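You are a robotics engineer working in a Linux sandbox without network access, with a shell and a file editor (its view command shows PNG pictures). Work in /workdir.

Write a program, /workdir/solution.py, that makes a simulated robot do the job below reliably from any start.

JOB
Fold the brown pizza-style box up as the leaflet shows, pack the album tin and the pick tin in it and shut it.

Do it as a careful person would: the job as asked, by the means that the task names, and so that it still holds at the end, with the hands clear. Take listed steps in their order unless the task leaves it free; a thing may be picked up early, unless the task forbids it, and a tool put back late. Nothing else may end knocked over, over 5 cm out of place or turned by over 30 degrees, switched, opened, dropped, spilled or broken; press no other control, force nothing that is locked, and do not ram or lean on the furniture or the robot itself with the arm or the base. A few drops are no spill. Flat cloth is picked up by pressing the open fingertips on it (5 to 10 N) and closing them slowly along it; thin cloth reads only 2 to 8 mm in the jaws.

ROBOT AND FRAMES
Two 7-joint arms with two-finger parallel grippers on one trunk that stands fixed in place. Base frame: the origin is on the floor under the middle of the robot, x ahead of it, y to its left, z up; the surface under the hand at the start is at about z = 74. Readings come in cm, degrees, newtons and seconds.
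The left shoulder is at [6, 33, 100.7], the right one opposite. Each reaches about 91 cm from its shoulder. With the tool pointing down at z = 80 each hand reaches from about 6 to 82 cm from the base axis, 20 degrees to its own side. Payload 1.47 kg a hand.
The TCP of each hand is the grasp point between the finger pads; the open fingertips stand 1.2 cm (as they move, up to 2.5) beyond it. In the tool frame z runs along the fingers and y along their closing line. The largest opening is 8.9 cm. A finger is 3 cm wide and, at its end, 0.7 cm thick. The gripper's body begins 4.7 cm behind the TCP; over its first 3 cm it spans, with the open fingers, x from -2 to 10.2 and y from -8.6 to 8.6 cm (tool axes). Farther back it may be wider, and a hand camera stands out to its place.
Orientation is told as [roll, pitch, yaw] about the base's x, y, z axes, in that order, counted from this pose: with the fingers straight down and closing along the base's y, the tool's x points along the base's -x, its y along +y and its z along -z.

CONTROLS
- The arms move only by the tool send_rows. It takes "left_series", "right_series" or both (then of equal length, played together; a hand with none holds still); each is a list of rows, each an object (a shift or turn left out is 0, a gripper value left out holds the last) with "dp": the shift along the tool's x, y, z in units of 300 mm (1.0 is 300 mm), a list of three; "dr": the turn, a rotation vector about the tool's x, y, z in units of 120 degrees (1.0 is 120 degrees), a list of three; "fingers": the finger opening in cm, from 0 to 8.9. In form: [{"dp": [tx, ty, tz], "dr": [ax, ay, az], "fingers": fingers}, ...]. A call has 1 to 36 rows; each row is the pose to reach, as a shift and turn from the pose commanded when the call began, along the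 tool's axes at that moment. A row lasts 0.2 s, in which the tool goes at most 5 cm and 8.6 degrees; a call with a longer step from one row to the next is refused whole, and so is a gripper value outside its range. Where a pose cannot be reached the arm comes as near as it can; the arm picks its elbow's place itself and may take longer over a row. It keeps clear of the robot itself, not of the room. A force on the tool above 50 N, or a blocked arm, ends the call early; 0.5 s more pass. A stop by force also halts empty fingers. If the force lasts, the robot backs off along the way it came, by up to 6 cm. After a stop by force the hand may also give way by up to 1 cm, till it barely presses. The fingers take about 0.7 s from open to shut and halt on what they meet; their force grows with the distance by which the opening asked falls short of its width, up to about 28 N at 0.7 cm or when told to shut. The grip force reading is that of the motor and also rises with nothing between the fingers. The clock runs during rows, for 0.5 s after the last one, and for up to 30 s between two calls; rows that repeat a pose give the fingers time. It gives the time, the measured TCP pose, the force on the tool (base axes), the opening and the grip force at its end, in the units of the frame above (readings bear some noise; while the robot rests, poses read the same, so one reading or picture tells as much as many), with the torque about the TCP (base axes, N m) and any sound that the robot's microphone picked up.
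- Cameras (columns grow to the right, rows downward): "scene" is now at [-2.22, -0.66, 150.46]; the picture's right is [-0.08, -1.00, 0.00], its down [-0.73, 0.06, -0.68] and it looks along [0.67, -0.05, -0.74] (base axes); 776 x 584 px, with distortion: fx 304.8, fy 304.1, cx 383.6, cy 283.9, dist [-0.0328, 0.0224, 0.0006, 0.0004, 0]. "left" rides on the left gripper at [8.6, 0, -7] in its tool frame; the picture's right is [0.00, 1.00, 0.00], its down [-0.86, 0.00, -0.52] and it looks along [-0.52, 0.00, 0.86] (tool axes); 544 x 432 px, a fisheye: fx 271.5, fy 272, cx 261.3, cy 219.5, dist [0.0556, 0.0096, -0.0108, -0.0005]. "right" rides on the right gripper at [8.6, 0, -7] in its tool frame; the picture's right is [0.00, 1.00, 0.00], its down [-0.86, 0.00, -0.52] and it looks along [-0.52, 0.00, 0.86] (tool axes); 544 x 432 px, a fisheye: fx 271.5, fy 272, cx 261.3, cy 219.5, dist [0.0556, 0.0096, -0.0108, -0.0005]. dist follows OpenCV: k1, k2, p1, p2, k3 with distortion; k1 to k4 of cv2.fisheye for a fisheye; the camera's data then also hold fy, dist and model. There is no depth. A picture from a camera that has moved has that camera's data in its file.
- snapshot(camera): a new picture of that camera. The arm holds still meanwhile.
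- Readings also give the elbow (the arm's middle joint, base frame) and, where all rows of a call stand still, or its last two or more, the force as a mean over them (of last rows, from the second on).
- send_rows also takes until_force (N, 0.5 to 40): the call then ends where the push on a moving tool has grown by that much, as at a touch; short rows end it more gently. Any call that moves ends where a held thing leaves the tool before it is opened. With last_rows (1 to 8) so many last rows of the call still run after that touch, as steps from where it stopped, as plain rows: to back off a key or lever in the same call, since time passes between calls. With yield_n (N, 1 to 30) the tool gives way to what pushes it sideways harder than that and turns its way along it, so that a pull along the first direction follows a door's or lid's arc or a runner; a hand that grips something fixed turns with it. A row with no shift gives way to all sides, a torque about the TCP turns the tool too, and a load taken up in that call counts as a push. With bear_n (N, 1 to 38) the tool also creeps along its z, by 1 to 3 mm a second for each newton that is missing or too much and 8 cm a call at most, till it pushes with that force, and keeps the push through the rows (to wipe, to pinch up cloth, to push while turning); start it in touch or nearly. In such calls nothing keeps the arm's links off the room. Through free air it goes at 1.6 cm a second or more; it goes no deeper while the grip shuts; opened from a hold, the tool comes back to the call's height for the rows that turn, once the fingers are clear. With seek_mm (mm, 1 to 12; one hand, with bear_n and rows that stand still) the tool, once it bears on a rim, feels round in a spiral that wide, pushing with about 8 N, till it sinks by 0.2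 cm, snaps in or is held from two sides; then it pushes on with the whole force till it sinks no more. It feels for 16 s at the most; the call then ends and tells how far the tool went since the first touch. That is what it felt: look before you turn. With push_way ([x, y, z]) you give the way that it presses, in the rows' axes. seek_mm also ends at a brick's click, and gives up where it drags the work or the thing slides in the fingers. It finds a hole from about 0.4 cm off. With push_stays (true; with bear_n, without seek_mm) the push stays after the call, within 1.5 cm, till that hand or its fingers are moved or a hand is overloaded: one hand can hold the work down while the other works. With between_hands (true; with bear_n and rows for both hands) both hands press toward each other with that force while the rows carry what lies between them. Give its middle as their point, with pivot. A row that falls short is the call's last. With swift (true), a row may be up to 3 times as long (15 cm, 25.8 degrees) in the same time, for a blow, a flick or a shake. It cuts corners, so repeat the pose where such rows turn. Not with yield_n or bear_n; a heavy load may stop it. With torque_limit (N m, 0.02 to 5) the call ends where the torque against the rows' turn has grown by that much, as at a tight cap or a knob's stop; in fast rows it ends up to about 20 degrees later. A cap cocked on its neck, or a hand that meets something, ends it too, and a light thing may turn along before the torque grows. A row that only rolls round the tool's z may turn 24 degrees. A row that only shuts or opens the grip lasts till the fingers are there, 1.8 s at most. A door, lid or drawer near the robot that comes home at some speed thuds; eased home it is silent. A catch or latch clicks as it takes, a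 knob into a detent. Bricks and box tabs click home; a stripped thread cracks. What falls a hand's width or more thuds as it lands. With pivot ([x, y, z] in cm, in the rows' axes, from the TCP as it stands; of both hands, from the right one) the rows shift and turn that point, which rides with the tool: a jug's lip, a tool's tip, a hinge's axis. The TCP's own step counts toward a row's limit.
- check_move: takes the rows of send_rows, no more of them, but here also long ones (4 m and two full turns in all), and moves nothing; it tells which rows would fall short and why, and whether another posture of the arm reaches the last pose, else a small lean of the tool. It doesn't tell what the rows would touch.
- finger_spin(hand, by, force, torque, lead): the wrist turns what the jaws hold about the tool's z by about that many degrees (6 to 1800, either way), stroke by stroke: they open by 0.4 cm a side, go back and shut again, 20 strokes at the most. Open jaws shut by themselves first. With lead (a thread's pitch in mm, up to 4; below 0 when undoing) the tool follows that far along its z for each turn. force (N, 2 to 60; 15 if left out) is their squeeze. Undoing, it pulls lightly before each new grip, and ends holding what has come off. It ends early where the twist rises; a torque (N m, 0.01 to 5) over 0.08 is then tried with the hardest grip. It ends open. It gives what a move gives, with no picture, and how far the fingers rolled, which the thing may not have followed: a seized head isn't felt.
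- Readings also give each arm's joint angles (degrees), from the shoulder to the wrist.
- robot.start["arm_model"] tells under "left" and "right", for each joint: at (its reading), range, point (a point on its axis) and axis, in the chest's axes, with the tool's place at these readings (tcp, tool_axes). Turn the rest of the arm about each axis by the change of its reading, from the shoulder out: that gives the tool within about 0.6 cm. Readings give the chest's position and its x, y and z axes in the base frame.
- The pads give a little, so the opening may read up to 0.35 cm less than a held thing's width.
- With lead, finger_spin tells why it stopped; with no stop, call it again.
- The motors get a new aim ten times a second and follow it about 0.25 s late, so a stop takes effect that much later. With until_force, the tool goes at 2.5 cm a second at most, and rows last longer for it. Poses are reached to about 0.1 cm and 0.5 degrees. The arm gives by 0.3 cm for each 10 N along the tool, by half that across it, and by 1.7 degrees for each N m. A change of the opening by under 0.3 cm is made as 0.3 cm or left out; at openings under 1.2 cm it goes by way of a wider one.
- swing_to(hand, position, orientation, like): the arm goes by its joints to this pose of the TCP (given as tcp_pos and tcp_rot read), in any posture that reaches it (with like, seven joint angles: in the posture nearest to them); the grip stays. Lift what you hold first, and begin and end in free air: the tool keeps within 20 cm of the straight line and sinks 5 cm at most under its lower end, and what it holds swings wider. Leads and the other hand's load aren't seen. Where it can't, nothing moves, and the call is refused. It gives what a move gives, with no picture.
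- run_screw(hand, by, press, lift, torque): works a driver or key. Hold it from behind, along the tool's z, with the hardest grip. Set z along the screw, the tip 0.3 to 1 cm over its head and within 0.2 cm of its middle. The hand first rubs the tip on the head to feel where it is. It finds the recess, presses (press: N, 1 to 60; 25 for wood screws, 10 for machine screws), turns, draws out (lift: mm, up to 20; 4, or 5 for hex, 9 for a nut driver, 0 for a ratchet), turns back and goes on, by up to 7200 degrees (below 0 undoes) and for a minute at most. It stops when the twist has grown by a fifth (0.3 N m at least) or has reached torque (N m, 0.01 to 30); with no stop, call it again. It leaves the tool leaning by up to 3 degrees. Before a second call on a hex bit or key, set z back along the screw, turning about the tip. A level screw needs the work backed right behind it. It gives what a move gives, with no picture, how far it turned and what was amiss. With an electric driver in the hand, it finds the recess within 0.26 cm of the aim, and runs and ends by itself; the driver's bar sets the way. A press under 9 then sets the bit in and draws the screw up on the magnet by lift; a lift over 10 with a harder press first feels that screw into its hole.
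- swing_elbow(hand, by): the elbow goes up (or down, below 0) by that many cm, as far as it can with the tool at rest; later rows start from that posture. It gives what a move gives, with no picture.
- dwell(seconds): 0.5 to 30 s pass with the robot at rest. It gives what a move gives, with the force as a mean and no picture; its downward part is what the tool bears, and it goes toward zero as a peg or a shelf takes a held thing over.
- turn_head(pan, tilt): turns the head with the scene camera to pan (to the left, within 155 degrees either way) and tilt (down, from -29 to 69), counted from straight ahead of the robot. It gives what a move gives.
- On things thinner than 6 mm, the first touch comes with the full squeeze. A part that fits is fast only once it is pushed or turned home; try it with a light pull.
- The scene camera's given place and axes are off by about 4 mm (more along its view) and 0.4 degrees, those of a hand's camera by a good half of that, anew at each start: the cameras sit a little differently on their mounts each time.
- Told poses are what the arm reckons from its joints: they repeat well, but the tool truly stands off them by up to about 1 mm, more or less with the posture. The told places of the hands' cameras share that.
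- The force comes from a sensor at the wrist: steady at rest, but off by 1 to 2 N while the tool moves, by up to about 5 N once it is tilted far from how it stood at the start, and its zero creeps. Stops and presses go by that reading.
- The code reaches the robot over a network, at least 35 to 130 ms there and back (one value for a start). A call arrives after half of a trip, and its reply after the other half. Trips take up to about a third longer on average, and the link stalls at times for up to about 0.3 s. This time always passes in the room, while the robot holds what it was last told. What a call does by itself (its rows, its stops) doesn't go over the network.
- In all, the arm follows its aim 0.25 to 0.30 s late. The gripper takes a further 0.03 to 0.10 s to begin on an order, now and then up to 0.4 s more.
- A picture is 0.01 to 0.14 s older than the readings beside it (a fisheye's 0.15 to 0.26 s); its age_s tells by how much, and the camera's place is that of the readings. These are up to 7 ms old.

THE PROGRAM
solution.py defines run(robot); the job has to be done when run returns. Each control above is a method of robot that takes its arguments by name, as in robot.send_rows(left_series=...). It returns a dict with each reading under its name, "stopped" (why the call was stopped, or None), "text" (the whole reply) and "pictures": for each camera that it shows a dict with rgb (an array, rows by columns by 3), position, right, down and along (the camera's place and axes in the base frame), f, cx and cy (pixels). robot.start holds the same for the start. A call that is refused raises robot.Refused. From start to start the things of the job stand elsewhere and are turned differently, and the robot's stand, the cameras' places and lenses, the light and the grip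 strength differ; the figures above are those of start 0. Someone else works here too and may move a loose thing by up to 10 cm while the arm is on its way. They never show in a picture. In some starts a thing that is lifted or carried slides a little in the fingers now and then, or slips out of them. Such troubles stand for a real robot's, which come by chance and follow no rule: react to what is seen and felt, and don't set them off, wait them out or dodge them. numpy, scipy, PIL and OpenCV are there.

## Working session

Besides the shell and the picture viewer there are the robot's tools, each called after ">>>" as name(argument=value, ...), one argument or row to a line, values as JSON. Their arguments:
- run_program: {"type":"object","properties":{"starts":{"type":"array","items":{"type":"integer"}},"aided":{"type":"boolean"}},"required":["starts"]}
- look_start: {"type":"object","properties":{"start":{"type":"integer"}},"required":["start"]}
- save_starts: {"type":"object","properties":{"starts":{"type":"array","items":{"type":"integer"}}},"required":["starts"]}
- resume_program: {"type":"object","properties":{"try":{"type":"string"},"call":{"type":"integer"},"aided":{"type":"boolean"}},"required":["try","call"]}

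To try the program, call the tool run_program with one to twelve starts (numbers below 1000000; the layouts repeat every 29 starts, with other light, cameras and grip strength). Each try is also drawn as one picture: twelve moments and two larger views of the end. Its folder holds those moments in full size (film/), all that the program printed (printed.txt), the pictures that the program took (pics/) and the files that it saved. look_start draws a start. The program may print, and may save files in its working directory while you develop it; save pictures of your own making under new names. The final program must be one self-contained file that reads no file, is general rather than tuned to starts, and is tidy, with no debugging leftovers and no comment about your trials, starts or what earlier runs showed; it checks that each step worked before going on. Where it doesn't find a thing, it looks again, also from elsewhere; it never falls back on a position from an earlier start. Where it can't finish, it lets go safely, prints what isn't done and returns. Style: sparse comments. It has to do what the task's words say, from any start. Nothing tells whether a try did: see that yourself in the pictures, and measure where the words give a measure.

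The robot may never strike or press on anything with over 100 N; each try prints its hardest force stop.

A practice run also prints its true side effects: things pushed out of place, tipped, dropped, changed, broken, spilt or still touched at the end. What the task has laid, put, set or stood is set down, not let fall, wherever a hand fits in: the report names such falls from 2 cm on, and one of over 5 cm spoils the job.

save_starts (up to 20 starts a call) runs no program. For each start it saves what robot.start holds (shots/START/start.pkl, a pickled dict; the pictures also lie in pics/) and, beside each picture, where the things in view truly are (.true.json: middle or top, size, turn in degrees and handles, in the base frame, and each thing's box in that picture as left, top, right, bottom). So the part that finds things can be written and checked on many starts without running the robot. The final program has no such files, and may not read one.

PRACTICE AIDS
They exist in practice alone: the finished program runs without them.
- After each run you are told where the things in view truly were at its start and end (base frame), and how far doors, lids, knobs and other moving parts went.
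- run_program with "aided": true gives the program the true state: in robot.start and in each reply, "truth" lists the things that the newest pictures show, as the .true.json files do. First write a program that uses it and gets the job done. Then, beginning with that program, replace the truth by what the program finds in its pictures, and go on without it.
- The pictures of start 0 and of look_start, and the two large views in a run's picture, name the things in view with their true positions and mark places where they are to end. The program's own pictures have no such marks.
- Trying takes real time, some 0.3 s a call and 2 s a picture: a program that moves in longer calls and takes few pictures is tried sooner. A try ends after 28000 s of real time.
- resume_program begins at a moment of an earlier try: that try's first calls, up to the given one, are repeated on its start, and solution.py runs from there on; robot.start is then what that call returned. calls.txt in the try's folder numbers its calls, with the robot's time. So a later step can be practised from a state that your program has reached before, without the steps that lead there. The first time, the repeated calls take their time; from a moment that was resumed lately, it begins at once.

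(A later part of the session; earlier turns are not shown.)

```bash
cd /workdir && cat f/d_job.py
```

```text
def arc(crease, out, R, r, angle):
    """The shut fingers bearing on the underside of a panel that is folded by angle, r from its crease."""
    along, normal = (out * np.cos(a) + Z * np.sin(a) for a in np.radians([angle, angle - 90]))
    across = R[:, 0] * np.sign(R[2, 0] or 1)
    level = 180 - np.degrees(np.arccos(-R[2, 2]))
    shift = np.interp(angle, [level - 35, level + 10], [-1, 1]) * (across @ along)
    return at(crease + Z * 0.15 + along * (r + HALF_FINGER * shift)
              + normal * (0.15 + HALF_FINGER * abs(across @ normal)), R)


def behind_ear(box, su, sv, angle):
    c, s = polar(1, angle)
    off = 0.15 + HALF_FINGER * abs(c) + 1.2 * abs(s)
    return at(box(su * (9.25 - 4 * s + off * c), sv * (7.3 + 4 * c + off * s), 1.3), upright(wrap(box.yaw, 180)))


def jaws(box, a, b):
    """The pose that puts the outer fingertip at a and the inner one at b, both given as (v, z)."""
    gap, tilt = np.linalg.norm(a - b), np.degrees(np.arctan2(b[1] - a[1], a[0] - b[0]))
    return at(box(0, *(a + b) / 2), upright(wrap(box.yaw, 180), tilt, box.yaw - 90), [0, 0, reach(gap)], gap)


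def on_wall(wall, d):
    return np.array([7.7, 0.15]) + polar(d, wall) + polar(0.15, wall - 90)


def on_inner(roll, d):
    return np.array([7.7, 5.45]) + polar(0.7, 90 + roll / 2) + polar(d, 90 + roll) + polar(0.15, roll)


def on_lid(lid, d):
    return np.array([-7.6, 5.45]) + polar(d, 90 - lid) + polar(0.15, 180 - lid)


def on_flap(lid, flap, d):
    return np.array([-7.6, 5.45]) + polar(14.3, 90 - lid) + polar(d, 90 - lid - flap) + polar(0.15, 180 - lid - flap)


def shoulder(hand):
    return np.array([6, 33 * SIDE[hand], TABLE])


def parked(hand):
    return Pose([46, 46 * SIDE[hand], TABLE + 25], upright(0))


class Job:
    def __init__(self, robot):
        self.rig = Rig(robot)
        self.eyes = Eyes(self.rig)
        self.edge = self.corner = None
        self.loose = ()

    @property
    def box(self):
        return self.eyes.box

    @property
    def facing(self):
        """1 when the front wall points to the robot's left, -1 when it points to its right."""
        return 1 if abs(self.box.yaw) < 90 else -1

    def angle(self, *key):
        return self.eyes.state[key if len(key) > 1 else key[0]]

    def bend(self, angles):
        """Notes which creases the next look has to measure, and where they should come to rest."""
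        self.eyes.state.update(angles)
        self.loose = tuple(angles)

    def watch(self, height=24):
        rig, (x, y, _) = self.rig, self.box(0, -5)
        x, y = np.clip(x, 42, 56), np.clip(y, -19, 19)
        poses = {h: Pose([x, y + 17 * SIDE[h], TABLE + height], upright(0), 0.0) for h in HANDS}
        rig.rise(*HANDS, height=15)
        rig.travel(20, **poses)
        for h in HANDS:
            if rig.wound(h):
                rig.settle(h, poses[h])
        return self.eyes.take(*HANDS)

    def look(self):
        for height in (24, 28, 21):
            views = self.watch(height)
            if self.eyes.track(views, self.loose):
                self.loose = ()
                return views
            self.rig.travel(22, **{h: parked(h) for h in HANDS})
            self.eyes.discover()
            self.loose = tuple(k for k in SHAPE.keys[1:] if self.eyes.state[k] > 10 and k not in self.eyes.locked)
        raise Lost("the box can't be made out")

    def until(self, done, action, failure, tries=3):
        """Acts and looks till the result is there."""
        for n in range(tries):
            if done():
                return
            try:
                action(n)
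            except Trouble as trouble:
                print(f"{trouble}; looking again")
                self.rig.let_go()
            self.look()
        if not done():
            raise Lost(failure)

    def confirm(self, hand):
        if not self.eyes.unmoved(hand):
            raise Trouble("the box isn't where it was")

    def hold(self, hand, u, v, force=15, lean=20):
        q = at(self.box(u, v, 0.9), upright(0, lean, -90 * SIDE[hand]))
        self.rig.travel(**{hand: q.shifted(Z * 10)})
        self.confirm(hand)
        self.rig.move(hand, q)
        self.rig.press(hand, force, push_stays=True)

    def fold(self, hand, crease, out, R, r, peak, wait, clear=4):
        """Gets a finger under a panel that overhangs the table and takes it round."""
        rig, a = self.rig, arc(crease, out, R, r, 0)
        rig.travel(**{hand: a.shifted(out * clear + Z * 3)})
        rig.move(hand, a.shifted(out * clear - Z * 1.8), a.shifted(-Z * 1.8), step=2)
        self.sweep(hand, [arc(crease, out, R, r, t) for t in np.linspace(-10, peak, int(peak / 6))], wait)
        rig.move(hand, rig.aim[hand].shifted(out * 4 + Z * 4))

    def sweep(self, hand, path, wait):
        """Card springs back, so it is bent well beyond its place and kept there a while."""
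        self.rig.move(hand, *path)
        self.rig.wait(wait)
        self.eyes.peek(hand)
        self.rig.move(hand, *path[:int(len(path) * 0.4):-2])

    def drag(self, goal):
        """Slides the flat blank under the open fingertips."""
        rig, box = self.rig, self.box
        spin = wrap(goal.yaw - box.yaw)
        spots = dict(zip(HANDS, sorted([box(0, 3, 0.6), box(0, -21, 0.6)], key=lambda p: -p[1])))
        far = max(HANDS, key=lambda h: np.linalg.norm(spots[h] - shoulder(h)))
        if np.linalg.norm(spots[far] - shoulder(far)) > 68:
            rig.move(far, parked(far))
            spots = {h: box(0, -7, 0.6) for h in HANDS if h != far}
        rig.travel(**{h: at(p, upright(wrap(box.yaw, 180)), [0, 0, reach(8.9)], 8.9) for h, p in spots.items()})
        rig.play({h: [rig.aim[h]] * 4 for h in spots}, bear_n=10)
        for h in spots:
            rig.resync(h)
        # The card lags behind the fingers. It is drawn nearer first, away from the things behind it.
        dx, dy, _ = 1.15 * (goal.o - box.o)
        way = glide([[0, 0, 0], [0.8 * dx, 0, 0], [dx, dy, 1.3 * spin]], np.array([1, 1, 2.5]))
        self.eyes.expect(box.towards(goal, 0.9, spin * (len(spots) - 1)))
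        rig.play({h: [box.carried(rig.aim[h], Frame(*np.r_[box.o[:2], box.yaw] + d)) for d in way] for h in spots},
                 bear_n=10)

    def carry(self, goal):
        """Pinches a raised side and swings the box to the goal, its lid passing over the table's edge."""
        rig, box = self.rig, self.box
        spin = wrap(goal.yaw + 90) - wrap(box.yaw + 90)
        hand, other = HANDS[::-1] if spin > 30 else HANDS
        near = -SIDE[hand] if abs(spin) > 30 else -self.facing
        side = near if self.angle("side", near) > 45 else -near
        heading = wrap(box.yaw + spin / 2 + 90 - 45 * SIDE[hand], 180) + 45 * SIDE[hand] - spin / 2
        q = at(box(side * 9.3, -4, 2.2), upright(heading), gap=4.0)
        rig.move(other, parked(other))
        rig.travel(**{hand: q.shifted(Z * 8)})
        self.confirm(hand)
        rig.move(hand, q)
        rig.grip(hand, 0.0)
        n = int(max(abs(spin) / 6, np.linalg.norm(goal.o - box.o))) + 3
        path = [box.carried(rig.aim[hand], box.towards(goal, k, spin))
                .shifted(Z * 0.6 + X * abs(spin) / 70 * np.sin(np.pi * k)) for k in np.linspace(0, 1, n)]
        rig.attempt(hand, *path, path[-1].shifted(-Z * 0.6))
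        here = rig.aim[hand]
        swing = here.R @ q.R.T
        self.eyes.expect(Frame(*(here.p + swing @ (box.o - q.p))[:2], bearing(swing @ box.u)))
        rig.grip(hand, 3.5)
        rig.rise(hand)
        rig.move(hand, Pose([45, 15 * SIDE[hand], TABLE + 20], upright(0)))

    def bring(self, goal, v=0.0, slack=1.2):
        """Takes the box to the goal, most exactly at v, where a finger is to pass the table's edge."""
        def there():
            dx, dy, _ = self.box(0, v) - goal(0, v)
            return -1 < dx < slack and abs(dy) < 2.5 and abs(wrap(self.box.yaw - goal.yaw)) < 4

        def shift(_):
            (self.carry if max(self.angle("side", s) for s in (1, -1)) > 45 else self.drag)(goal)

        self.until(there, shift, "the box doesn't stay where it is put", 10)

    def station(self, facing):
        """Where the near panels overhang the table's edge, clear of the table on the left."""
        y = np.clip(self.corner - 25, -17, -11)
        return Frame(self.edge + 9.5, y + 6, 0) if facing == 1 else Frame(self.edge + 6, y, 177)

    def survey(self):
        rig, eyes = self.rig, self.eyes
        rig.play({h: [rig.aim[h].opened(0.0)] for h in HANDS})
        for y in (26, 40, 16):
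            for h in HANDS:
                q = Pose([48, y * SIDE[h], TABLE + 27], upright(0))
                if not rig.settle(h, q):
                    rig.travel(22, **{h: q})
            table = eyes.discover() and pale_table(eyes.take(*HANDS), self.box)
            if table:
                self.edge, self.corner = table
                return self.look()
        raise Lost("the box or the table's edge can't be found")

    def calibrate(self):
        """Sees the flat blank from two headings, which shows how the cameras sit on the hands."""
        self.bring(self.station(self.facing))
        views = self.look()
        self.rig.travel(20, **{h: Pose(self.box(0, -6, 22) + 12 * SIDE[h] * Y, upright(80 * SIDE[h])) for h in HANDS})
        self.eyes.calibrate(views + self.eyes.take(*HANDS))

    def fold_sides(self):
        def fold(n):
            self.bring(self.station(w))
            box, R = self.box, upright(0, 40, 0)
            self.rig.travel(left=Pose([self.edge - 3.5, box.o[1] + 6, TABLE + 14], R))
            self.hold("right", 2 * w, -4 * w, lean=25)
            self.bend({("side", -w): 78})
            self.fold("left", box(-9.2 * w, 2.5 * w), -w * box.u, R, 4.2, 142, 5 + 5 * n)

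        for w in (self.facing, -self.facing):
            self.until(lambda: self.angle("side", -w) > 68, fold, "a side doesn't stay up")

    def fold_ears(self):
        def flat_ones():
            return [su for su in (1, -1) if self.angle("ear", su, sv) < least]

        def fold(n):
            self.bring(self.station(-1), slack=2)
            hand, holder = HANDS[::-sv]
            ears = flat_ones()
            self.hold(holder, 0, -3.5 * sv, lean=25)
            self.bend({("ear", su, sv): least + 6 for su in ears})
            for su in ears:
                path = [behind_ear(self.box, su, sv, t) for t in np.linspace(-20, peak + 4 * n, 22)]
                self.rig.travel(**{hand: path[0]})
                self.sweep(hand, path, 4 + 5 * n)
                self.rig.rise(hand)

        for sv, peak, least in ((1, 148, 77), (-1, 166, 87)):
            self.until(lambda: not flat_ones(), fold, "an ear doesn't stay in")

    def raise_front(self):
        def fold(n):
            self.bring(self.station(-1), 15, 1.0)
            box, R = self.box, upright(-100, 40, 80)
            self.rig.travel(right=at(box(8.3, 24, 12), R))
            if key == "top":
                self.hold("left", -0.5, 10, force=18)
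                self.bend({"top": 60})
                self.fold("right", box(8.3, 13.2), box.v, R, 4.3, 120, 2 + 3 * n)
            else:
                self.hold("left", -1, -4, lean=15)
                self.bend({"front": 45})
                self.fold("right", box(8.3, 7.7), box.v, R, 4.0, 90, 2 + 3 * n, clear=7.5)
                self.rig.move("right", self.rig.aim["right"].shifted(box.v * 5 + Z * 2))

        for key, least in (("top", 45), ("front", 35)):
            self.until(lambda: self.angle(key) > least, fold, "the front wall doesn't take its bend")

    def roll_front(self):
        rig = self.rig

        def locked():
            return self.angle("front") > 75 and "click" in rig.sounds

        def steady():
            """Bearing on the back ears stands the sides upright, which keeps the front ears under the wall's top."""
            R = upright(self.box.yaw - 90, 12, self.box.yaw + 90)
            q = at(self.box(0, -7.1, 6.4), R, [0, 0, reach(8.9)], 8.9)
            rig.travel(left=q.shifted(Z * 6))
            self.confirm("left")
            rig.move("left", q)
            rig.press("left", 15, push_stays=True)
            self.eyes.peek("left", "right")
            self.bend({k: 90 for k in ("front",) + SIDES})

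        def roll():
            box = self.box
            steps = [np.r_[a, a + polar(gap, 125)] for a, gap in
                     ((np.array([14.5, 1.8]), 8.8), (np.array([10.8, 1.8]), 8.8), (on_wall(65, 4), 8.8),
                      (on_wall(88, 4.2), 8.8), (on_wall(88, 4.2), 5.8))]
            steps += [np.r_[on_wall(90, a), on_inner(angle, b)] for angle, a, b in
                      ((70, 3.8, 3.5), (90, 3.4, 3.5), (110, 3, 3.8), (125, 2.6, 4.1), (135, 2.2, 4.3),
                       (145, 1.6, 4.5), (155, 1.2, 4.6))]
            first = jaws(box, steps[0][:2], steps[0][2:])
            rig.travel(right=first.shifted(box.v * 3))
            steady()
            self.eyes.state.update({k: 90.0 for k in SANDWICH})
            rig.move("right", first)
            for a, b in zip(steps, steps[1:]):
                rig.move("right", *[jaws(box, p[:2], p[2:]) for p in glide([a, b], 0.4)])
                self.eyes.peek("right", "left")

        def lock(_):
            rig.sounds = ""
            if self.angle("front") < 75:
                roll()
            else:
                rig.travel(right=jaws(self.box, np.array([8.3, 1.3]), np.array([3.8, 1.3])))
                steady()
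            rig.grip("right", 0.0)
            # Rocking the pinch walks the tabs over the bottom and into their slots.
            for tilt in [-2] + [12, -2] * 12:
                R = upright(wrap(self.box.yaw, 180), tilt, self.box.yaw - 90)
                rig.move("right", at(self.box(0, 7.85 - rig.width("right") / 2, 1.3), R), angle=4)
                self.eyes.peek("right", "left")
                if tilt < 0 and (rig.width("right") < 1.05 or "click" in rig.sounds):
                    break
            rig.grip("right", 3.0)

        self.eyes.locked = SANDWICH
        self.until(locked, lock, "the inner wall doesn't lock")
        self.eyes.locked += ("front",) + SIDES
        self.eyes.state.update({k: 90.0 for k in self.eyes.locked})
        rig.travel(right=at(self.box(0, 7.15, 6.2), upright(self.box.yaw + 90 - 360 * (self.box.yaw > 0))))
        rig.press("right", 20)
        self.eyes.peek("right", "left")
        self.look()

    def fold_lid(self):
        turned = Frame(self.edge + 6.2, 10, -6)

        def wing(n):
            self.bring(self.station(-1) if w == -1 else turned, -20, 1.5)
            box, R, (hand, holder) = self.box, upright(0, 40, 0), HANDS[::w]
            self.rig.travel(**{holder: at(box(2 * w, -30, 18), upright(0)), hand: at(box(-15 * w, -15, 12), R)})
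            self.hold(holder, 2 * w, -22)
            self.bend({("wing", -w): 92})
            self.fold(hand, box(-8.7 * w, -19.5), -w * box.u, R, 3.2, 167 + 3 * n, 5 + 5 * n)

        def flap(n):
            self.bring(turned, -30, 1.5)
            box, R = self.box, upright(-100, 40, 80)
            self.rig.travel(right=at(box(-6, -37, 12), R))
            self.hold("left", 0, -19)
            self.bend({"flap": 50})
            self.fold("right", box(-6, -27.2), -box.v, R, 3.4, 95 + 5 * n, 0.5)

        for w in (-1, 1):
            self.until(lambda: self.angle("wing", -w) > 87, wing, "a wing doesn't stay up")
        self.until(lambda: self.angle("flap") > 40, flap, "the flap doesn't stay up")

    def raise_back(self):
        rig = self.rig

        def fold(n):
            self.bring(Frame(self.edge + 6.2, 10, -6), -25, 1.5)
            box, R = self.box, upright(-100, 40, 80)
            crease, out = box(-6.3, -7.6), -box.v
            a, q = arc(crease, out, R, 17.5, 0), at(box(0, 7.35, 2.5), upright(box.yaw), gap=4.0)
            rig.travel(left=q.shifted(Z * 8), right=a.shifted(out * 7 + Z * 3))
            self.confirm("left")
            rig.move("left", q)
            rig.grip("left", 0.0)
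            self.bend({"back": 40})
            rig.move("right", a.shifted(out * 7 - Z * 2.5), a.shifted(-Z * 2.5), step=2)
            rig.move("right", *[arc(crease, out, R, 17.5, t) for t in range(-4, 102, 5)])
            rig.wait(2 + 3 * n)
            self.eyes.peek("right", "left")
            rig.move("right", *[arc(crease, out, R, 17.5, t) for t in range(95, 25, -5)])
            rig.move("right", rig.aim["right"].shifted(out * 8))
            rig.move("right", Pose([45, -35, TABLE + 22], R))
            rig.grip("left", 3.5)

        self.until(lambda: self.angle("back") > 30, fold, "the back wall doesn't stay up")

    def packing_place(self):
        def shift(_):
            box = self.box
            q = at(box(0, 7.35, 2.5), upright(box.yaw), gap=4.0)
            rig.travel(22, left=q.shifted(Z * 8), right=parked("right"))
            self.confirm("left")
            rig.move("left", q)
            rig.grip("left", 0.0)
            there = box.carried(rig.aim["left"], goal)
            self.eyes.expect(goal)
            rig.attempt("left", rig.aim["left"].shifted(Z * 0.3), there.shifted(Z * 0.3), there, step=1.5)
            rig.grip("left", 3.5)

        rig, goal = self.rig, Frame(max(self.edge + 10.5, 50), 0, 0)
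        self.until(lambda: np.linalg.norm(self.box.o - goal.o) < 2 and abs(self.box.yaw) < 6, shift,
                   "the box doesn't stay where it is put")

    def over_tin(self, hand, p, z, heading=None):
        """Fingertips over a point, leaning outwards as far as the arm's reach needs."""
        outwards = bearing(p - shoulder(hand))
        lean = np.interp(np.linalg.norm(p - shoulder(hand)), [66, 84], [10, 38])
        return at(p + Z * z, upright(outwards, lean, outwards), [-HALF_FINGER, 0, 2.5], 2.0)

    def spot(self, tin):
        """Finds a tin from the head, with the arms out of the way."""
        for y in (46, 60, 30):
            self.rig.travel(22, **{h: Pose([46 - y / 10, y * SIDE[h], TABLE + 25], upright(0)) for h in HANDS})
            place = self.eyes.tin(tin, "scene", Frame(self.edge + 25, self.corner - 32, 0), 35)
            if place:
                return place
        raise Lost(f"the {tin.name} can't be found")

    def approach(self, hand, tin, place):
        """Brings a hand's camera before a tin and follows it till it lies where it was last seen."""
        for _ in range(4):
            q = self.over_tin(hand, place.o, tin.height)
            self.rig.travel(20, **{hand: q.shifted(-12 * q.R[:, 2]).opened(8.9)})
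            last, place = place, self.eyes.tin(tin, hand, place, 13)
            if place is None:
                break
            if np.linalg.norm(place.o - last.o) < 3:
                return place
        raise Trouble(f"the {tin.name} isn't where it was")

    def pull(self, hand, tin, place):
        """Draws a far tin nearer under a fingertip."""
        rig = self.rig
        y = min(SIDE[hand] * np.clip(SIDE[hand] * place.o[1], 10, 33), self.corner - 6)
        goal = np.array([self.box.o[0] + 16.7, y, TABLE])
        rig.move(hand, self.over_tin(hand, place.o, tin.height + 0.5))
        rig.press(hand, 4)
        q = rig.aim[hand]
        z = (q.p + q.R @ [-HALF_FINGER, 0, 2.5])[2] - TABLE
        rig.attempt(hand, *[self.over_tin(hand, p, z) for p in glide([place.o, goal], 1.0)],
                    bear_n=4, push_way=(q.R.T @ -Z).tolist())
        rig.rise(hand)
        return Frame(*goal[:2], 0)

    def pack(self, tin):
        rig, packed = self.rig, []

        def fetch(_):
            self.packing_place()
            place = self.spot(tin)
            hand = "left" if place.o[1] > -4 else "right"
            place = self.approach(hand, tin, place)
            for _ in range(3):
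                if np.linalg.norm(place.o - shoulder(hand)) > 69:
                    place = self.approach(hand, tin, self.pull(hand, tin, place))
            heading, pads = wrap(place.yaw, 180), [0, 0, reach(tin.width)]
            q = at(place(0, 0, 0.3), upright(heading), pads, tin.width + 2.4)
            rig.travel(**{hand: q.shifted(Z * 7)})
            seen = self.eyes.tin(tin, hand, place, 6)
            if seen is None or np.linalg.norm(seen.o - place.o) > 0.8:
                raise Trouble(f"the {tin.name} isn't where it was")
            rig.move(hand, q.shifted(Z * 2.5))
            rig.move(hand, q, step=0.5, until_force=6)
            rig.grip(hand, 0.0)
            if abs(rig.width(hand) - tin.width) > 0.5:
                raise Trouble(f"the {tin.name} isn't in the fingers")
            box = self.box
            q = at(box(*tin.berth, 1.5), upright(box.yaw + np.copysign(90, heading)), pads)
            if rig.attempt(hand, rig.aim[hand].shifted(Z * 6.4), Pose(box(16, 0, 9), q.R), q.shifted(Z * 5.2), step=3):
                raise Trouble(f"the {tin.name} was lost on the way")
            self.confirm(hand)
            rig.attempt(hand, q, step=2)
            rig.attempt(hand, q.shifted(-Z * 1.4), step=0.3, until_force=3)
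            rig.grip(hand, tin.width + 1)
            rig.rise(hand, height=16)
            seen = self.eyes.tin(tin, hand, Frame(*box(*tin.berth)[:2], 0), 6)
            if seen and np.linalg.norm(seen.o - box(*tin.berth)) < 1.5:
                packed.append(tin)

        self.until(lambda: packed, fetch, f"the {tin.name} doesn't get into the box", 6)

    def shut(self):
        rig = self.rig

        def cage(lid, flap, tilt=None):
            a = on_flap(lid, flap, 2.3)
            if tilt is not None:
                return jaws(self.box, a, a + polar(4, 180 - tilt))
            c, s = polar(2.3, flap)
            return jaws(self.box, a, on_lid(lid, 14.3 + c - np.sqrt(16 - s * s)))

        def home(lid, tilt):
            b = on_lid(lid, 10.8)
            return jaws(self.box, b - polar(4, 180 - tilt), b)

        def tuck(n):
            box, back, lid = self.box, self.angle("back"), self.angle("lid")
            R, out = upright(box.yaw - 90, 40, box.yaw + 90), -box.v

            def under(back, lid):
                return arc(box(-1.5, *(np.array([-7.6, 0]) + polar(5.3, 180 - back))), out, R, 12.2 - lid / 24, back + lid)

            a = under(back, lid - 18)
            rig.travel(23, right=a.shifted(out * 7))
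            top = at(box(0, 7.35, 6.1), upright(box.yaw + 90, 55, box.yaw - 90), [HALF_FINGER, 0, 2.45])
            rig.travel(left=top.shifted(Z * 5))
            self.confirm("left")
            rig.move("left", top)
            rig.press("left", 8, push_stays=True)
            self.bend({"back": 90, "lid": 90})
            rig.move("right", a, *[under(t, lid) for t in np.linspace(back, 90, 6)], step=2)
            rig.move("right", *[under(90, t) for t in np.linspace(lid, 58, 7)], step=1)
            self.eyes.peek("right", "left")
            rig.resync("left")
            off, q = rig.aim["left"], cage(58, 50, 22)
            rig.move("left", off.shifted(Z + box.v), off.shifted(2 * Z + 7 * box.v), step=1.5)
            rig.move("left", q.shifted(9 * box.v + 4 * Z), q.shifted(4 * Z))
            rig.move("left", q, cage(61, 62, 22), step=0.8)
            self.eyes.peek("left", "right")
            stop = at(box(0, -7.8, 2.5), upright(box.yaw - 90), [-HALF_FINGER, 0, 2.45])
            rig.move("right", rig.aim["right"].shifted(out * 10), stop.shifted(out * 2))
            rig.move("right", stop, step=0.7)
            for q in [cage(*k) for k in ((62, 65), (63, 80), (64, 95), (64, 108), (65, 118 + 3 * n))]:
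                rig.move("left", q, step=0.4, angle=4)
                self.eyes.peek("left", "right")
            for q in [cage(*k) for k in ((71, 119), (76, 113))] + [home(*k) for k in ((79, 19), (82, 13), (85, 6), (87, 2), (88.5, -1))]:
                rig.move("left", q, step=0.4, angle=4, until_force=12)
                self.eyes.peek("left", "right")
            rig.wait(3)
            rig.move("left", rig.aim["left"].shifted(Z * 2), step=0.4)
            rig.move("right", stop.shifted(out * 3), step=0.7)
            self.eyes.state["flap"] = 90

        self.until(lambda: self.angle("lid") + self.angle("back") > 176, tuck, "the lid doesn't stay shut")

    def steps(self):
        return [("find the box", self.survey), ("bring it to the table's edge", self.calibrate),
                ("fold the sides up", self.fold_sides), ("fold the ears in", self.fold_ears),
                ("raise the front wall", self.raise_front), ("roll and lock the inner wall", self.roll_front),
                ("fold the lid's wings and flap", self.fold_lid), ("raise the back wall", self.raise_back),
                *[(f"pack the {tin.name}", lambda tin=tin: self.pack(tin)) for tin in TINS],
                ("shut the lid", self.shut)]
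```

```bash
cd /workdir && cat f/c_see.py f/z_dev.py
```

```text
def blank():
    """The panels: key, parent, and the outline, whose first edge is the crease."""
    def mirrored(half):
        return [(-half[0][0], half[0][1])] + half + [(-u, v) for u, v in half[:0:-1]]

    side = [(9.15, -7.3), (9.15, 7.3), (14.37, 7.3), (14.37, -7.3)]
    ear = [(9.4, 7.3), (14.18, 7.3), (14.18, 11.35), (13.15, 13.23), (9.4, 13.23)]
    wing = [(8.7, -26.4), (8.7, -13.5), (10.35, -14.2), (11.8, -16.0), (13.1, -18.6), (13.1, -24.8)]
    panels = [("base", None, mirrored([(9.15, -7.6), (9.15, 7.7)])),
              ("front", "base", mirrored([(9.15, 7.7), (9.15, 13.0)])),
              ("top", "front", mirrored([(9.0, 13.0), (9.0, 13.7)])),
              ("inner", "top", mirrored([(8.8, 13.7), (8.5, 18.7)])),
              ("back", "base", mirrored([(9.15, -7.6), (9.15, -12.9)])),
              ("lid", "back", mirrored([(8.7, -12.9), (8.7, -27.2)])),
              ("flap", "lid", mirrored([(8.15, -27.2), (7.0, -31.6)]))]
    for s in (1, -1):
        panels.append((("side", s), "base", np.array(side) * [s, 1]))
        panels += [(("ear", s, t), ("side", s), np.array(ear) * [s, t]) for t in (1, -1)]
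        panels.append((("wing", s), "lid", np.array(wing) * [s, 1]))
    return panels


class Shape:
    """The blank as hinged panels, with their edges cut into short pieces that can be sought in a picture."""

    def __init__(self):
        self.keys, parents, outlines = zip(*blank())
        self.parents = [self.keys.index(k) if k else None for k in parents]
        self.outlines = [np.c_[np.array(o, float), np.zeros(len(o))] for o in outlines]
        self.bounds = np.zeros((len(outlines), 6, 3)) - [0, 0, 1]
        pieces = []
        for i, outline in enumerate(self.outlines):
            for j, (a, b) in enumerate(zip(outline, np.roll(outline, -1, 0))):
                out = unit(np.cross(b - a, Z))
                out *= np.sign(out @ (a - outline.mean(0)))
                self.bounds[i, j] = *out[:2], -out @ a
                n = int(np.linalg.norm(b - a) / 2 + 0.6)
                pieces += [(a + (b - a) * (k + 0.5) / n, (b - a) / n, out, i, j == 0 and i > 0) for k in range(n)]
        pieces = [p for p in pieces if not (p[0][1] > 18.6 and 2.5 < abs(p[0][0]) < 7)]  # the tabs
        self.middle, self.span, self.out, self.panel, self.crease = map(np.array, zip(*pieces))
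        self.folds = [np.cross(self.bounds[i, 0] * [-1, -1, 0], Z) for i in range(len(outlines))]

    def frames(self, state):
        R, t = [turn(Z, state["yaw"])], [np.array([state["x"], state["y"], TABLE + 0.15])]
        for key, k, outline, axis in list(zip(self.keys, self.parents, self.outlines, self.folds))[1:]:
            R.append(R[k] @ turn(axis, state[key]))
            t.append(t[k] + (R[k] - R[-1]) @ outline[0])
        return np.array(R), np.array(t)

    def corners(self, state):
        return [outline @ R.T + t for outline, R, t in zip(self.outlines, *self.frames(state))]

    def place(self, frames, points, panel):
        return np.einsum("nij,nj->ni", frames[0][panel], points) + frames[1][panel]

    def covered(self, frames, eye, points, panel):
        R, t = frames
        a, b = np.einsum("pji,pj->pi", R, eye - t), np.einsum("pji,npj->npi", R, points[:, None] - t)
        k = a[:, 2] / (a[:, 2] - b[..., 2] + 1e-9)
        hit = a + k[..., None] * (b - a)
        hit[..., 2] = 1
        inside = (np.einsum("npi,pei->npe", hit, self.bounds) < 0).all(2) & (k > 0) & (k < 1.01)
        inside[np.arange(len(points)), panel] = False
        return inside.any(1)

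    def below(self, key):
        """The pieces that move with a hinge."""
        found = [self.keys.index(key)]
        for i, k in enumerate(self.parents):
            found += [i] * (k in found)
        return np.isin(self.panel, found) & ~(self.crease & (self.panel == found[0]))


SHAPE = Shape()


class View:
    """One picture, with measures of colour that don't depend on the light."""

    def __init__(self, name, picture, gap=0.0):
        self.name, self.lens = name, picture
        self.log = np.log(picture["rgb"].astype(np.float32) + 6)
        soft = cv2.GaussianBlur(self.log, (0, 0), 0.8)
        light, warm, red = soft[..., 1], soft[..., 0] - soft[..., 2], soft[..., 0] - soft[..., 1]
        white = (light > np.percentile(light, 60)) & (warm < 0.25) & (warm > -0.15)
        self.light, self.warm, self.red = (m - np.median(m[white]) if white.any() else m for m in (light, warm, red))
        dark = cv2.morphologyEx(np.uint8((self.light < -1.0) & (np.abs(self.warm) < 0.3)), cv2.MORPH_OPEN, np.ones((5, 5)))
        self.lit = 1 - cv2.dilate(dark, np.ones((7, 7))).astype(np.float32)
        rows, columns = (np.indices(dark.shape).T - [picture["cy"], picture["cx"]]).T / picture["f"]
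        fingers = (rows > 0.05) & (np.abs(columns) < 0.055 + 0.045 * gap + 0.6 * rows)
        self.clear = np.float32(np.where(fingers, self.lit, 1) * (rows < 0.55 if name in HANDS else 1))
        self.lit *= self.clear
        self.mount(np.zeros(6))

    def mount(self, fix):
        """Corrects the camera's given place (cm) and turn (degrees), in its own axes."""
        axes = np.array([self.lens[k] for k in ("right", "down", "along")])
        self.eye, self.axes = self.lens["position"] + fix[:3] @ axes, cv2.Rodrigues(np.radians(fix[3:]))[0] @ axes

    def project(self, points):
        c, k = self.lens, self.lens["dist"]
        x, y, z = np.moveaxis((points - self.eye) @ self.axes.T, -1, 0)
        if c["model"] == "fisheye":
            r = np.hypot(x, y) + 1e-9
            t = np.minimum(np.arctan2(r, z), 1.45)
            s = t * np.polyval([*k[3::-1], 1], t * t) / r
            a, b = x * s, y * s
        else:
            x, y = x / np.maximum(z, 1), y / np.maximum(z, 1)
            r2 = x * x + y * y
            s = np.polyval([k[4], k[1], k[0], 1], r2)
            a = x * s + 2 * k[2] * x * y + k[3] * (r2 + 2 * x * x)
            b = y * s + 2 * k[3] * x * y + k[2] * (r2 + 2 * y * y)
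        return np.stack([c["cx"] + c["f"] * a, c["cy"] + c["fy"] * b], -1)

    def sample(self, image, pixels):
        spots = pixels.reshape(len(pixels), -1, 2).astype(np.float32)
        return cv2.remap(image, spots, None, cv2.INTER_LINEAR).reshape(pixels.shape[:-1] + image.shape[2:])

    def plan(self, image, xs, ys, z=0.0):
        """The picture as seen from above, rows along x and columns along y, at a height over the table."""
        return self.sample(image, self.project(np.stack(np.broadcast_arrays(xs[:, None], ys, TABLE + z), -1)))

    def cardboard(self):
        """1 on brown card, -1 on the pale table, 0 on anything else."""
        card = (self.warm > 0.2) & (self.warm < 0.95) & (self.red < 0.06 + 0.4 * self.warm)
        return (card - 1.0 * (np.abs(self.warm) < 0.17)).astype(np.float32) * self.lit

    def paint(self, colour):
        share = (-self.warm - 0.1) / 0.2 if colour == "blue" else (self.red - 0.4 * self.warm - 0.08) / 0.15
        return np.clip(share, 0, 1) * self.lit


class Edges:
    """The pieces of the box's edges that a view shows, and how well the picture bears them out at each offset."""

    def __init__(self, view, state, radius, pieces=True):
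        s, frames = SHAPE, SHAPE.frames(state)
        i = np.flatnonzero(pieces & (s.panel >= 0))
        panel = s.panel[i]
        eye = np.einsum("nji,nj->ni", frames[0][panel], view.eye - frames[1][panel]) - s.middle[i]
        level = np.abs([state.get(k, 0) for k in s.keys])[panel] < 20
        line = s.crease[i] & level
        hidden = s.covered(frames, view.eye, s.place(frames, s.middle[i] + s.out[i] * np.where(line, -0.3, 0.5)[:, None], panel), panel)
        face = np.sign(eye[:, 2]) * (np.einsum("ni,ni->n", eye, s.out[i]) < 0) * 2 - np.sign(eye[:, 2])
        local = s.middle[i] + Z * 0.15 * np.where(line, 1, face)[:, None]
        middle, other, inward, a, b = (view.project(s.place(frames, local + d, panel)) for d in
                                       (0, -Z * 0.3 * face[:, None], -0.3 * s.out[i], -s.span[i] / 2, s.span[i] / 2))
        length = np.linalg.norm(b - a, axis=1) + 1e-6
        normal = (b - a)[:, ::-1] * [1, -1] / length[:, None]
        normal *= np.where(np.einsum("ni,ni->n", normal, 2 * middle - inward - other) < 0, -1, 1)[:, None]
        keep = ~hidden & (length > 5) & ~(line & ((eye[:, 2] < 0) | np.isin(panel, (2, 3))))
        keep &= (view.sample(view.clear, np.stack([a, b, middle + 4 * normal, middle - 4 * normal], 1)) > 0.9).all(1)
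        width = np.einsum("ni,ni->n", normal, middle - other) * (face * eye[:, 2] < 0) * ~s.crease[i]
        self.view, self.local, self.panel, self.normal = view, local[keep], panel[keep], normal[keep]
        self.line = line[keep]
        self.pixels, self.offsets = middle[keep], np.arange(-radius, radius + 0.1, 0.5)
        self.match = np.zeros((0, len(self.offsets)))
        if keep.any():
            self.match = self.respond((b - a)[keep], width[keep])

    def respond(self, span, width):
        def profile(shift):
            across = (self.offsets + np.reshape(shift, (-1, 1)))[..., None] * self.normal[:, None]
            along = np.linspace(-0.4, 0.4, 6)[:, None] * span[:, None]
            spots = self.pixels[:, None, None] + along[:, :, None] + across[:, None]
            return self.view.sample(self.view.log, spots).mean(1)

        def step(centre):
            rise = profile(centre + 1) - profile(centre - 1)
            return np.hypot(0.7 * rise.mean(2), 1.5 * (rise[..., 0] - rise[..., 2]))

        def stripe(centre, half, kind):
            middle, a, b = (profile(centre + d).mean(2) for d in (0, -half, half))
            return np.maximum(0, kind((a + b) / 2 - middle) - 0.4 * np.abs(a - b))

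        cut = 0.5 * step(-width) + 1.5 * stripe(-width / 2, np.abs(width) / 2 + 1.5, np.abs)
        e = np.where(self.line[:, None], 3 * stripe(0, 3, np.positive),
                     step(0) + cut * np.clip(width / 1.5, 0, 1)[:, None])
        return e / (e + 0.2)

    def shift(self, state):
        moved = self.view.project(SHAPE.place(SHAPE.frames(state), self.local, self.panel))
        return np.einsum("ni,ni->n", moved - self.pixels, self.normal)

    def peaks(self):
        pull = np.exp(-0.5 * (self.offsets / (1.5 * self.offsets[-1])) ** 2)
        k = np.clip(np.argmax(self.match * pull, 1), 1, len(self.offsets) - 2)
        a, b, c = (self.match[np.arange(len(k)), k + d] for d in (-1, 0, 1))
        return self.offsets[k] + 0.25 * np.clip((c - a) / np.maximum(2 * b - a - c, 1e-6), -1, 1), b


def mounted(views, state):
    for view in views:
        view.mount(np.array([state.get((view.name, k), 0.0) for k in range(6)]))


def refine(views, state, spread, radii=(8, 5, 3, 2)):
    """Fits the entries of the state that spread names, each held to its first value by that much."""
    keys, first, state = list(spread), dict(state), dict(state)
    prior = np.diag([spread[k] ** -2.0 for k in keys])
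    for radius in radii:
        mounted(views, state)
        edges = [Edges(view, state, radius) for view in views]
        offset, strength = np.concatenate([e.peaks() for e in edges], 1)
        J = np.zeros((len(offset), len(keys)))
        for j, key in enumerate(keys):
            nudged = {**state, key: state.get(key, 0) + 0.02}
            mounted(views, nudged)
            J[:, j] = np.concatenate([e.shift(nudged) for e in edges]) / 0.02
        drift, d = np.array([state.get(k, 0) - first.get(k, 0) for k in keys]), np.zeros(len(keys))
        for scale in (radius, radius / 2, radius / 3, radius / 4):
            w = np.clip(strength - 0.2, 0, 1) / (1 + ((offset - J @ d) / scale) ** 2) ** 2
            d = np.linalg.solve(J.T * w @ J + prior, J.T * w @ offset - prior @ drift)
        state.update({k: state.get(k, 0) + x for k, x in zip(keys, d)})
    mounted(views, state)
    return state


def support(views, state, pieces=True):
    """For each visible piece of edge, how clearly the pictures show it there."""
    return np.concatenate([Edges(view, state, 1, pieces).match.max(1) for view in views])


def hinge(views, state, key, angles):
    scores = [np.sum(support(views, {**state, key: a}, SHAPE.below(key)) - 0.3) for a in angles]
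    return float(angles[np.argmax(scores)])


def search(views, maps, solid, near, radius, spins, size, cell):
    """Slides a solid's outline over the maps, seen from above. Gives the best score and place, near a guess."""
    half = int(size / cell)
    grid = np.arange(-half - int(radius / cell), half + int(radius / cell) + 1) * cell
    plans = [view.plan(m, near.o[0] + grid, near.o[1] + grid) for view, m in zip(views, maps)]
    best, band = (-9, near), np.ones((11, 11))
    for yaw in near.yaw + np.array(spins):
        total, parts = 0, solid(Frame(*near.o[:2], yaw))
        for view, plan in zip(views, plans):
            mask = np.zeros((2 * half + 1, 2 * half + 1), np.uint8)
            for p in parts:
                p = view.eye + (p - view.eye) * (view.eye[2] - TABLE) / np.maximum(view.eye[2] - p[:, 2:], 5)
                p = (p - near.o)[:, 1::-1] / cell + half
                cv2.fillConvexPoly(mask, cv2.convexHull(np.int32(p * 16)), 1, shift=4)
            rim, ring = mask - cv2.erode(mask, band), cv2.dilate(mask, band) - mask
            pattern = 0.6 * rim / rim.sum() + 0.4 * mask / mask.sum() - ring / ring.sum()
            total = total + cv2.matchTemplate(plan, np.float32(pattern), cv2.TM_CCORR) / len(views)
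        i, j = np.unravel_index(np.argmax(total), total.shape)
        if total[i, j] > best[0]:
            best = total[i, j], Frame(near.o[0] + grid[i + half], near.o[1] + grid[j + half], yaw)
    return best


def placed(state, box):
    return {**state, "x": box.o[0], "y": box.o[1], "yaw": box.yaw}


def border(white, seen, width):
    """The column at which the share of white pixels rises most, and by how much."""
    sums = [np.convolve(m.sum(0), np.ones(width), "valid") for m in (white * seen, seen)]
    share = sums[0] / (sums[1] + 10 * width)
    rise = (share[width:] - share[:-width]) * (sums[1][:-width] > 10 * width)
    return np.argmax(rise) + width, rise.max()


def pale_table(views, box):
    """The x of the pale table's near edge and the y of its left border, or None."""
    xs, ys = np.arange(22, 64, 0.1), np.arange(66, -66, -0.2)
    u, v, _ = np.moveaxis((np.stack(np.broadcast_arrays(xs[:, None], ys, TABLE), -1) - box.o) @ box.R, -1, 0)
    free = (np.abs(u) > np.where(np.abs(v + 6) < 21, 16, 11)) | (np.abs(v + 6.5) > 27)
    seen = np.array([free & (w.plan(w.clear * (w.light > -3), xs, ys) > 0.9) for w in views], float)
    white = np.array([w.plan(np.float32((np.abs(w.warm) < 0.18) & (w.light > -0.7)), xs, ys) for w in views])
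    j, sure = border(*(np.vstack(m[:, xs > 44]) for m in (white, seen)), 20)
    j = j if sure > 0.5 else 0
    i, sure = border(*(np.hstack(m[..., j + 10:]).T for m in (white, seen)), 20)
    return (xs[i] - 0.05, ys[j]) if sure > 0.5 else None


class Eyes:
    """Keeps the box's place, the angles of its creases and the corrections of the hands' cameras."""
    PLACE = {"x": 2, "y": 2, "yaw": 4}

    def __init__(self, rig):
        self.rig, self.locked = rig, ()
        self.state = placed({key: 0.0 for key in SHAPE.keys[1:]}, Frame(58, -5, 0))

    @property
    def box(self):
        return Frame(self.state["x"], self.state["y"], self.state["yaw"])

    def expect(self, box):
        self.state = placed(self.state, box)

    def take(self, *cameras):
        views = []
        self.rig.wait(0.5)
        for name in cameras:
            reply = self.rig.robot.snapshot(camera=name)
            self.rig.hear(reply)
            views.append(View(name, reply["pictures"][name], self.rig.width(name) if name in HANDS else 0))
        mounted(views, self.state)
        return views

    def outline(self, views, radius, spins):
        return search(views, [v.cardboard() for v in views], lambda box: SHAPE.corners(placed(self.state, box)),
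                      self.box, radius, spins, 45, 0.5)

    def discover(self):
        """Seeks the box all over the table with the head's camera."""
        views = self.take("scene")
        self.expect(Frame(56, -5, 0))
        score, box = self.outline(views, 32, range(0, 360, 6))
        self.expect(box)
        self.expect(self.outline(views, 4, range(-6, 7, 2))[1])
        return score > 0.8

    def track(self, views, moved=(), spin=18):
        """Fits the box to the views, with any angle for the creases just moved. Tells whether it fits."""
        bent = {k: 4 for k in SHAPE.keys[1:] if (abs(self.state[k]) > 10 or k in moved) and k not in self.locked}
        fits = []
        for box in (self.box, self.outline(views, 13, range(-spin, spin + 1, 3))[1]):
            state = refine(views, placed(self.state, box), self.PLACE)
            for key in list(moved) * 2:
                state[key] = hinge(views, state, key, np.arange(0, 112, 2))
                state = refine(views, state, self.PLACE, (3,))
            state = refine(views, state, {**self.PLACE, **bent}, (4, 3, 2, 2))
            seen = support(views, state)
            fits.append((np.sum(seen > 0.35) / max(len(seen), 60), state))
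        self.quality, state = max(fits, key=lambda f: f[0])
        if self.quality > 0.5:
            self.state = state
        return self.quality > 0.5

    def unmoved(self, camera):
        views = self.take(camera)
        state = refine(views, self.state, self.PLACE)
        seen = support(views, state)
        self.quality = np.mean(seen > 0.35) if len(seen) > 12 else 1
        return self.quality > 0.5 and np.hypot(state["x"] - self.state["x"], state["y"] - self.state["y"]) < 0.7

    def calibrate(self, views):
        spread = {(h, k): 0.3 for h in HANDS for k in range(6)}
        self.state = refine(views, self.state, {**self.PLACE, **spread}, (6, 4, 3, 2, 2, 1.5))

    def tin(self, tin, camera, near, radius):
        def solid(place):
            return [np.array([place(u * tin.length / 2, v * tin.width / 2, z)
                              for u in (-1, 1) for v in (-1, 1) for z in (0, tin.height)])]

        views = self.take(camera)
        maps = [views[0].paint(tin.colour)]
        _, place = search(views, maps, solid, near, radius, range(0, 180, 10), 10, 0.3)
        score, place = search(views, maps, solid, place, 1.5, range(-10, 11), 10, 0.12)
        return place if score > 0.4 else None

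import pickle, time, traceback
np.set_printoptions(precision=2, suppress=True, linewidth=200)
_log = open('log.txt', 'w')
def print(*a):
    _log.write(' '.join(str(x) for x in a) + '\n'); _log.flush()
NAMES = {'right side': ('side', -1), 'left side': ('side', 1), 'right lid wing': ('wing', -1), 'left lid wing': ('wing', 1),
         'right front ear': ('ear', -1, 1), 'left front ear': ('ear', 1, 1), 'right back ear': ('ear', -1, -1), 'left back ear': ('ear', 1, -1),
         'front wall': 'front', 'wall top': 'top', 'inner wall': 'inner', 'back wall': 'back', 'lid': 'lid', 'lid flap': 'flap'}
SHORT = {k: (k if isinstance(k, str) else k[0][0] + ''.join('+' if x > 0 else '-' for x in k[1:])) for k in SHAPE.keys}
TRUE, COUNT, PICS = {}, [0], []
def read_truth(T):
    if isinstance(T, dict): T = T['things']
    T = {t['name'].replace('brown pizza-style box', '').strip(): t for t in T or []}
    got = {}
    for n, t in T.items():
        if n in NAMES: got[NAMES[n]] = t['now']
        if n in ('album tin', 'pick tin'): got[n] = (*t['centre'], t['yaw'])
    if '' in T:
        c, yaw = T['']['centre'], T['']['yaw'] + 180
        for n in ('back wall', 'lid', 'front wall', 'inner wall', 'lid flap'):
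            if n in T:
                yaw = bearing(np.array(T[n]['axis']) * (1 if n in ('front wall', 'inner wall') else -1)); break
        got.update(x=c[0], y=c[1], yaw=yaw)
    return got
_hear = Rig.hear
def hear(self, reply):
    _hear(self, reply)
    if reply.get('heard'): print(f"   [{reply.get('clock', 0):.0f}] HEARD", reply['heard'])
    if reply.get('stopped'): print(f"   [{reply.get('clock', 0):.0f}] STOP", reply['stopped'][:110])
    if reply.get('pictures') and reply.get('truth'): TRUE.update(read_truth(reply['truth']))
Rig.hear = hear
def save(eyes, views, kind, **more):
    COUNT[0] += 1
    pics = [(v.name, {**{k: x for k, x in v.lens.items() if k != 'rgb'}, 'png': cv2.imencode('.png', v.lens['rgb'])[1]}) for v in views]
    pickle.dump(dict(pics=pics, true=dict(TRUE), state=dict(eyes.state), locked=eyes.locked, clock=eyes.rig.now['clock'], table=(JOB[0].edge, JOB[0].corner), **more), open(f'{COUNT[0]:03d}_{kind}.pkl', 'wb'))
    return f"[{eyes.rig.now['clock']:.0f}] {kind}{COUNT[0]}"
def err(s):
    return np.array([wrap(s[k] - TRUE[k]) for k in ('x', 'y', 'yaw')]) if 'x' in TRUE else ''
_track, _unmoved, _take, _tin, _cal, _disc = Eyes.track, Eyes.unmoved, Eyes.take, Eyes.tin, Eyes.calibrate, Eyes.discover
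LAST_SHOWN = {}
def take(self, *c):
    PICS[:] = _take(self, *c); return list(PICS)
def track(self, views, moved=(), **k):
    before = dict(self.state); ok = _track(self, views, moved, **k); s = self.state
    ks = [k for k in SHAPE.keys[1:] if k in moved or abs(s[k] - LAST_SHOWN.get(k, 0)) > 2.5 or (k in TRUE and abs(TRUE[k] - LAST_SHOWN.get((k, 't'), 0)) > 2.5)]
    for k in ks: LAST_SHOWN[k], LAST_SHOWN[k, 't'] = s[k], TRUE.get(k, 0)
    print(save(self, views, 'look', before=before, moved=moved), f"q{self.quality:.2f} {s['x']:.1f} {s['y']:.1f} {wrap(s['yaw']):.1f}", err(s),
          ' '.join(f"{SHORT[k]}={s[k]:.0f}" + (f"({TRUE[k]:.0f})" if k in TRUE else '') for k in ks), '' if ok else 'FAILED')
    return ok
def unmoved(self, camera):
    ok = _unmoved(self, camera); tag = save(self, PICS, 'conf')
    if not ok or self.quality < 0.75: print('  ', tag, ok, f"q{self.quality:.2f}")
    return ok
def tin(self, t, camera, near, radius):
    p = _tin(self, t, camera, near, radius)
    print('  ', save(self, PICS, 'tin', tin=tuple(t), near=(*near.o[:2], near.yaw), radius=radius), t.name, camera, p and np.array([*p.o[:2], p.yaw]), np.array(TRUE.get(t.name, [])))
    return p
def calibrate(self, views):
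    _cal(self, views); print(save(self, views, 'cal'), err(self.state), *[np.array([self.state[h, k] for k in range(6)]) for h in HANDS], 'table', JOB[0].edge, JOB[0].corner)
def discover(self):
    ok = _disc(self); print(save(self, PICS, 'disc'), ok, err(self.state)); return ok
def peek(self, hand, cam=None):
    r = self.rig.now; got = {}
    if PEEK == 0: return
    if PEEK > 1:
        q = self.rig.robot.snapshot(camera=cam or hand); self.rig.hear({'heard': q.get('heard')}); got = read_truth(q.get('truth'))
    print(f"   [{r['clock']:.0f}] {hand[0]} F{r[hand + '_wrist_force']} w{r[hand + '_width']}", ' '.join(f"{SHORT[k]}={v:.0f}" for k, v in got.items() if k in SHORT and abs(v - TRUE.get(k, 0)) > 2.5))
Eyes.track, Eyes.unmoved, Eyes.take, Eyes.tin, Eyes.calibrate, Eyes.discover, Eyes.peek = track, unmoved, take, tin, calibrate, discover, peek
JOB = []
FIRST, LAST, PEEK, RESUME = 0, 99, 1, None
def run(robot):
    job = Job(robot); JOB.append(job)
    if RESUME:
        job.eyes.state, job.eyes.locked, (job.edge, job.corner) = RESUME
        job.look()
    try:
        for i, (name, step) in enumerate(job.steps()):
            if FIRST <= i <= LAST:
                print(f"[{job.rig.now['clock']:.0f}] STEP {i} {name}")
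                step()
        print('DONE')
    except Exception:
        print(traceback.format_exc()[-700:])
```

>>> resume_program(
  try="046_start47",
  call=221,
  aided=true,
)

```text
start 47: the program ran to its end; ended at 445 s after 72 calls; force stops 0; side effects: none; picture: runs/047_start47/film.png
truly, at the start (base frame, cm): brown pizza-style box middle [63.4, -25.7, 74.1], turned 149.0 degrees; album tin middle [71.5, -0.9, 74.9], turned -56.0 degrees; brown pizza-style box inside top [63.3, -25.9, 74.3], turned 149.0 degrees; pick tin middle [83.0, -18.4, 74.8], turned -120.0 degrees; brown pizza-style box lid middle [53.0, -42.9, 74.1], turned to 0.0 degrees (shut 90.0, open 0.0); brown pizza-style box right lid wing middle [43.6, -37.6, 74.1], turned to 0.0 degrees (shut 90.0, open 0.0); brown pizza-style box lid flap middle [48.1, -50.9, 74.1], turned to 0.0 degrees (shut 90.0, open 0.0); brown pizza-style box back wall middle [58.1, -34.5, 74.1], turned to -0.0 degrees (shut 90.0, open 0.0); brown pizza-style box right back ear middle [48.0, -28.3, 74.1], turned to 0.0 degrees (shut 90.0, open 0.0); brown pizza-style box left lid wing middle [61.9, -48.8, 74.1], turned to 0.0 degrees (shut 90.0, open 0.0); brown pizza-style box right front ear middle [58.7, -10.8, 74.1], turned to -0.0 degrees (shut 90.0, open 0.0); brown pizza-style box left back ear middle [68.2, -40.6, 74.1], turned to 0.0 degrees (shut 90.0, open 0.0); mallet stick middle [75.8, 17.6, 75.9], turned -90.0 degrees; brown pizza-style box right side middle [53.4, -19.6, 74.1], turned to -0.0 degrees (shut 90.0, open 0.0); brown pizza-style box inner wall middle [71.9, -11.8, 74.1], turned to 0.0 degrees (shut 90.0, open 0.0); brown pizza-style box wall top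 middle [70.4, -14.3, 74.1], turned to -0.0 degrees (shut 90.0, open 0.0)
truly, at the end (base frame, cm): brown pizza-style box middle [47.4, -16.0, 74.2], turned -4.0 degrees; album tin middle [70.3, 7.7, 74.9], turned -103.0 degrees; brown pizza-style box inside top [47.4, -15.9, 74.3], turned -4.0 degrees; pick tin middle [83.3, -17.5, 74.8], turned -129.0 degrees; brown pizza-style box wall top middle [46.9, -23.4, 79.5], turned to 89.6 degrees (shut 90.0, open 0.0); brown pizza-style box front wall middle [46.9, -23.7, 76.8], turned to 89.5 degrees (shut 90.0, open 0.0); brown pizza-style box inner wall middle [46.9, -23.0, 76.8], turned to 89.6 degrees (shut 90.0, open 0.0); brown pizza-style box right front ear middle [53.1, -23.8, 76.7], turned to 89.6 degrees (shut 90.0, open 0.0); brown pizza-style box lid middle [48.6, 4.0, 74.1], turned to 0.0 degrees (shut 90.0, open 0.0); brown pizza-style box lid flap middle [49.2, 13.4, 74.2], turned to 0.2 degrees (shut 90.0, open 0.0); brown pizza-style box right side middle [56.4, -16.6, 76.8], turned to 91.2 degrees (shut 90.0, open 0.0); brown pizza-style box left lid wing middle [37.9, 5.0, 74.2], turned to 0.2 degrees (shut 90.0, open 0.0); brown pizza-style box left side middle [38.3, -15.5, 76.8], turned to 91.0 degrees (shut 90.0, open 0.0); brown pizza-style box left back ear middle [41.6, -8.6, 76.8], turned to 94.6 degrees (shut 90.0, open 0.0); brown pizza-style box right lid wing middle [59.3, 3.7, 74.2], turned to 0.3 degrees (shut 90.0, open 0.0); brown pizza-style box back wall middle [48.0, -5.7, 74.2], turned to -0.1 degrees (shut 90.0, open 0.0)
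truly, parts that move: brown pizza-style box lid turns from 90 (shut) to 0 (open) degrees: 0 at the start, -0.2 to 0.1 on the way, 0 at the end; brown pizza-style box right lid wing turns from 90 (shut) to 0 (open) degrees: 0 at the start, 0 to 0.3 on the way, 0.3 at the end; brown pizza-style box lid flap turns from 90 (shut) to 0 (open) degrees: 0 at the start, 0 to 0.2 on the way, 0.2 at the end; brown pizza-style box back wall turns from 90 (shut) to 0 (open) degrees: -0 at the start, -0.3 to 3.2 on the way, -0.1 at the end; brown pizza-style box right back ear turns from 90 (shut) to 0 (open) degrees: 0 at the start, -2.5 to 158.2 on the way, 92.3 at the end; brown pizza-style box left lid wing turns from 90 (shut) to 0 (open) degrees: 0 at the start, 0 to 0.2 on the way, 0.2 at the end; brown pizza-style box right front ear turns from 90 (shut) to 0 (open) degrees: -0 at the start, -2.5 to 142.8 on the way, 89.6 at the end; brown pizza-style box left back ear turns from 90 (shut) to 0 (open) degrees: 0 at the start, -5 to 163.8 on the way, 94.6 at the end
```

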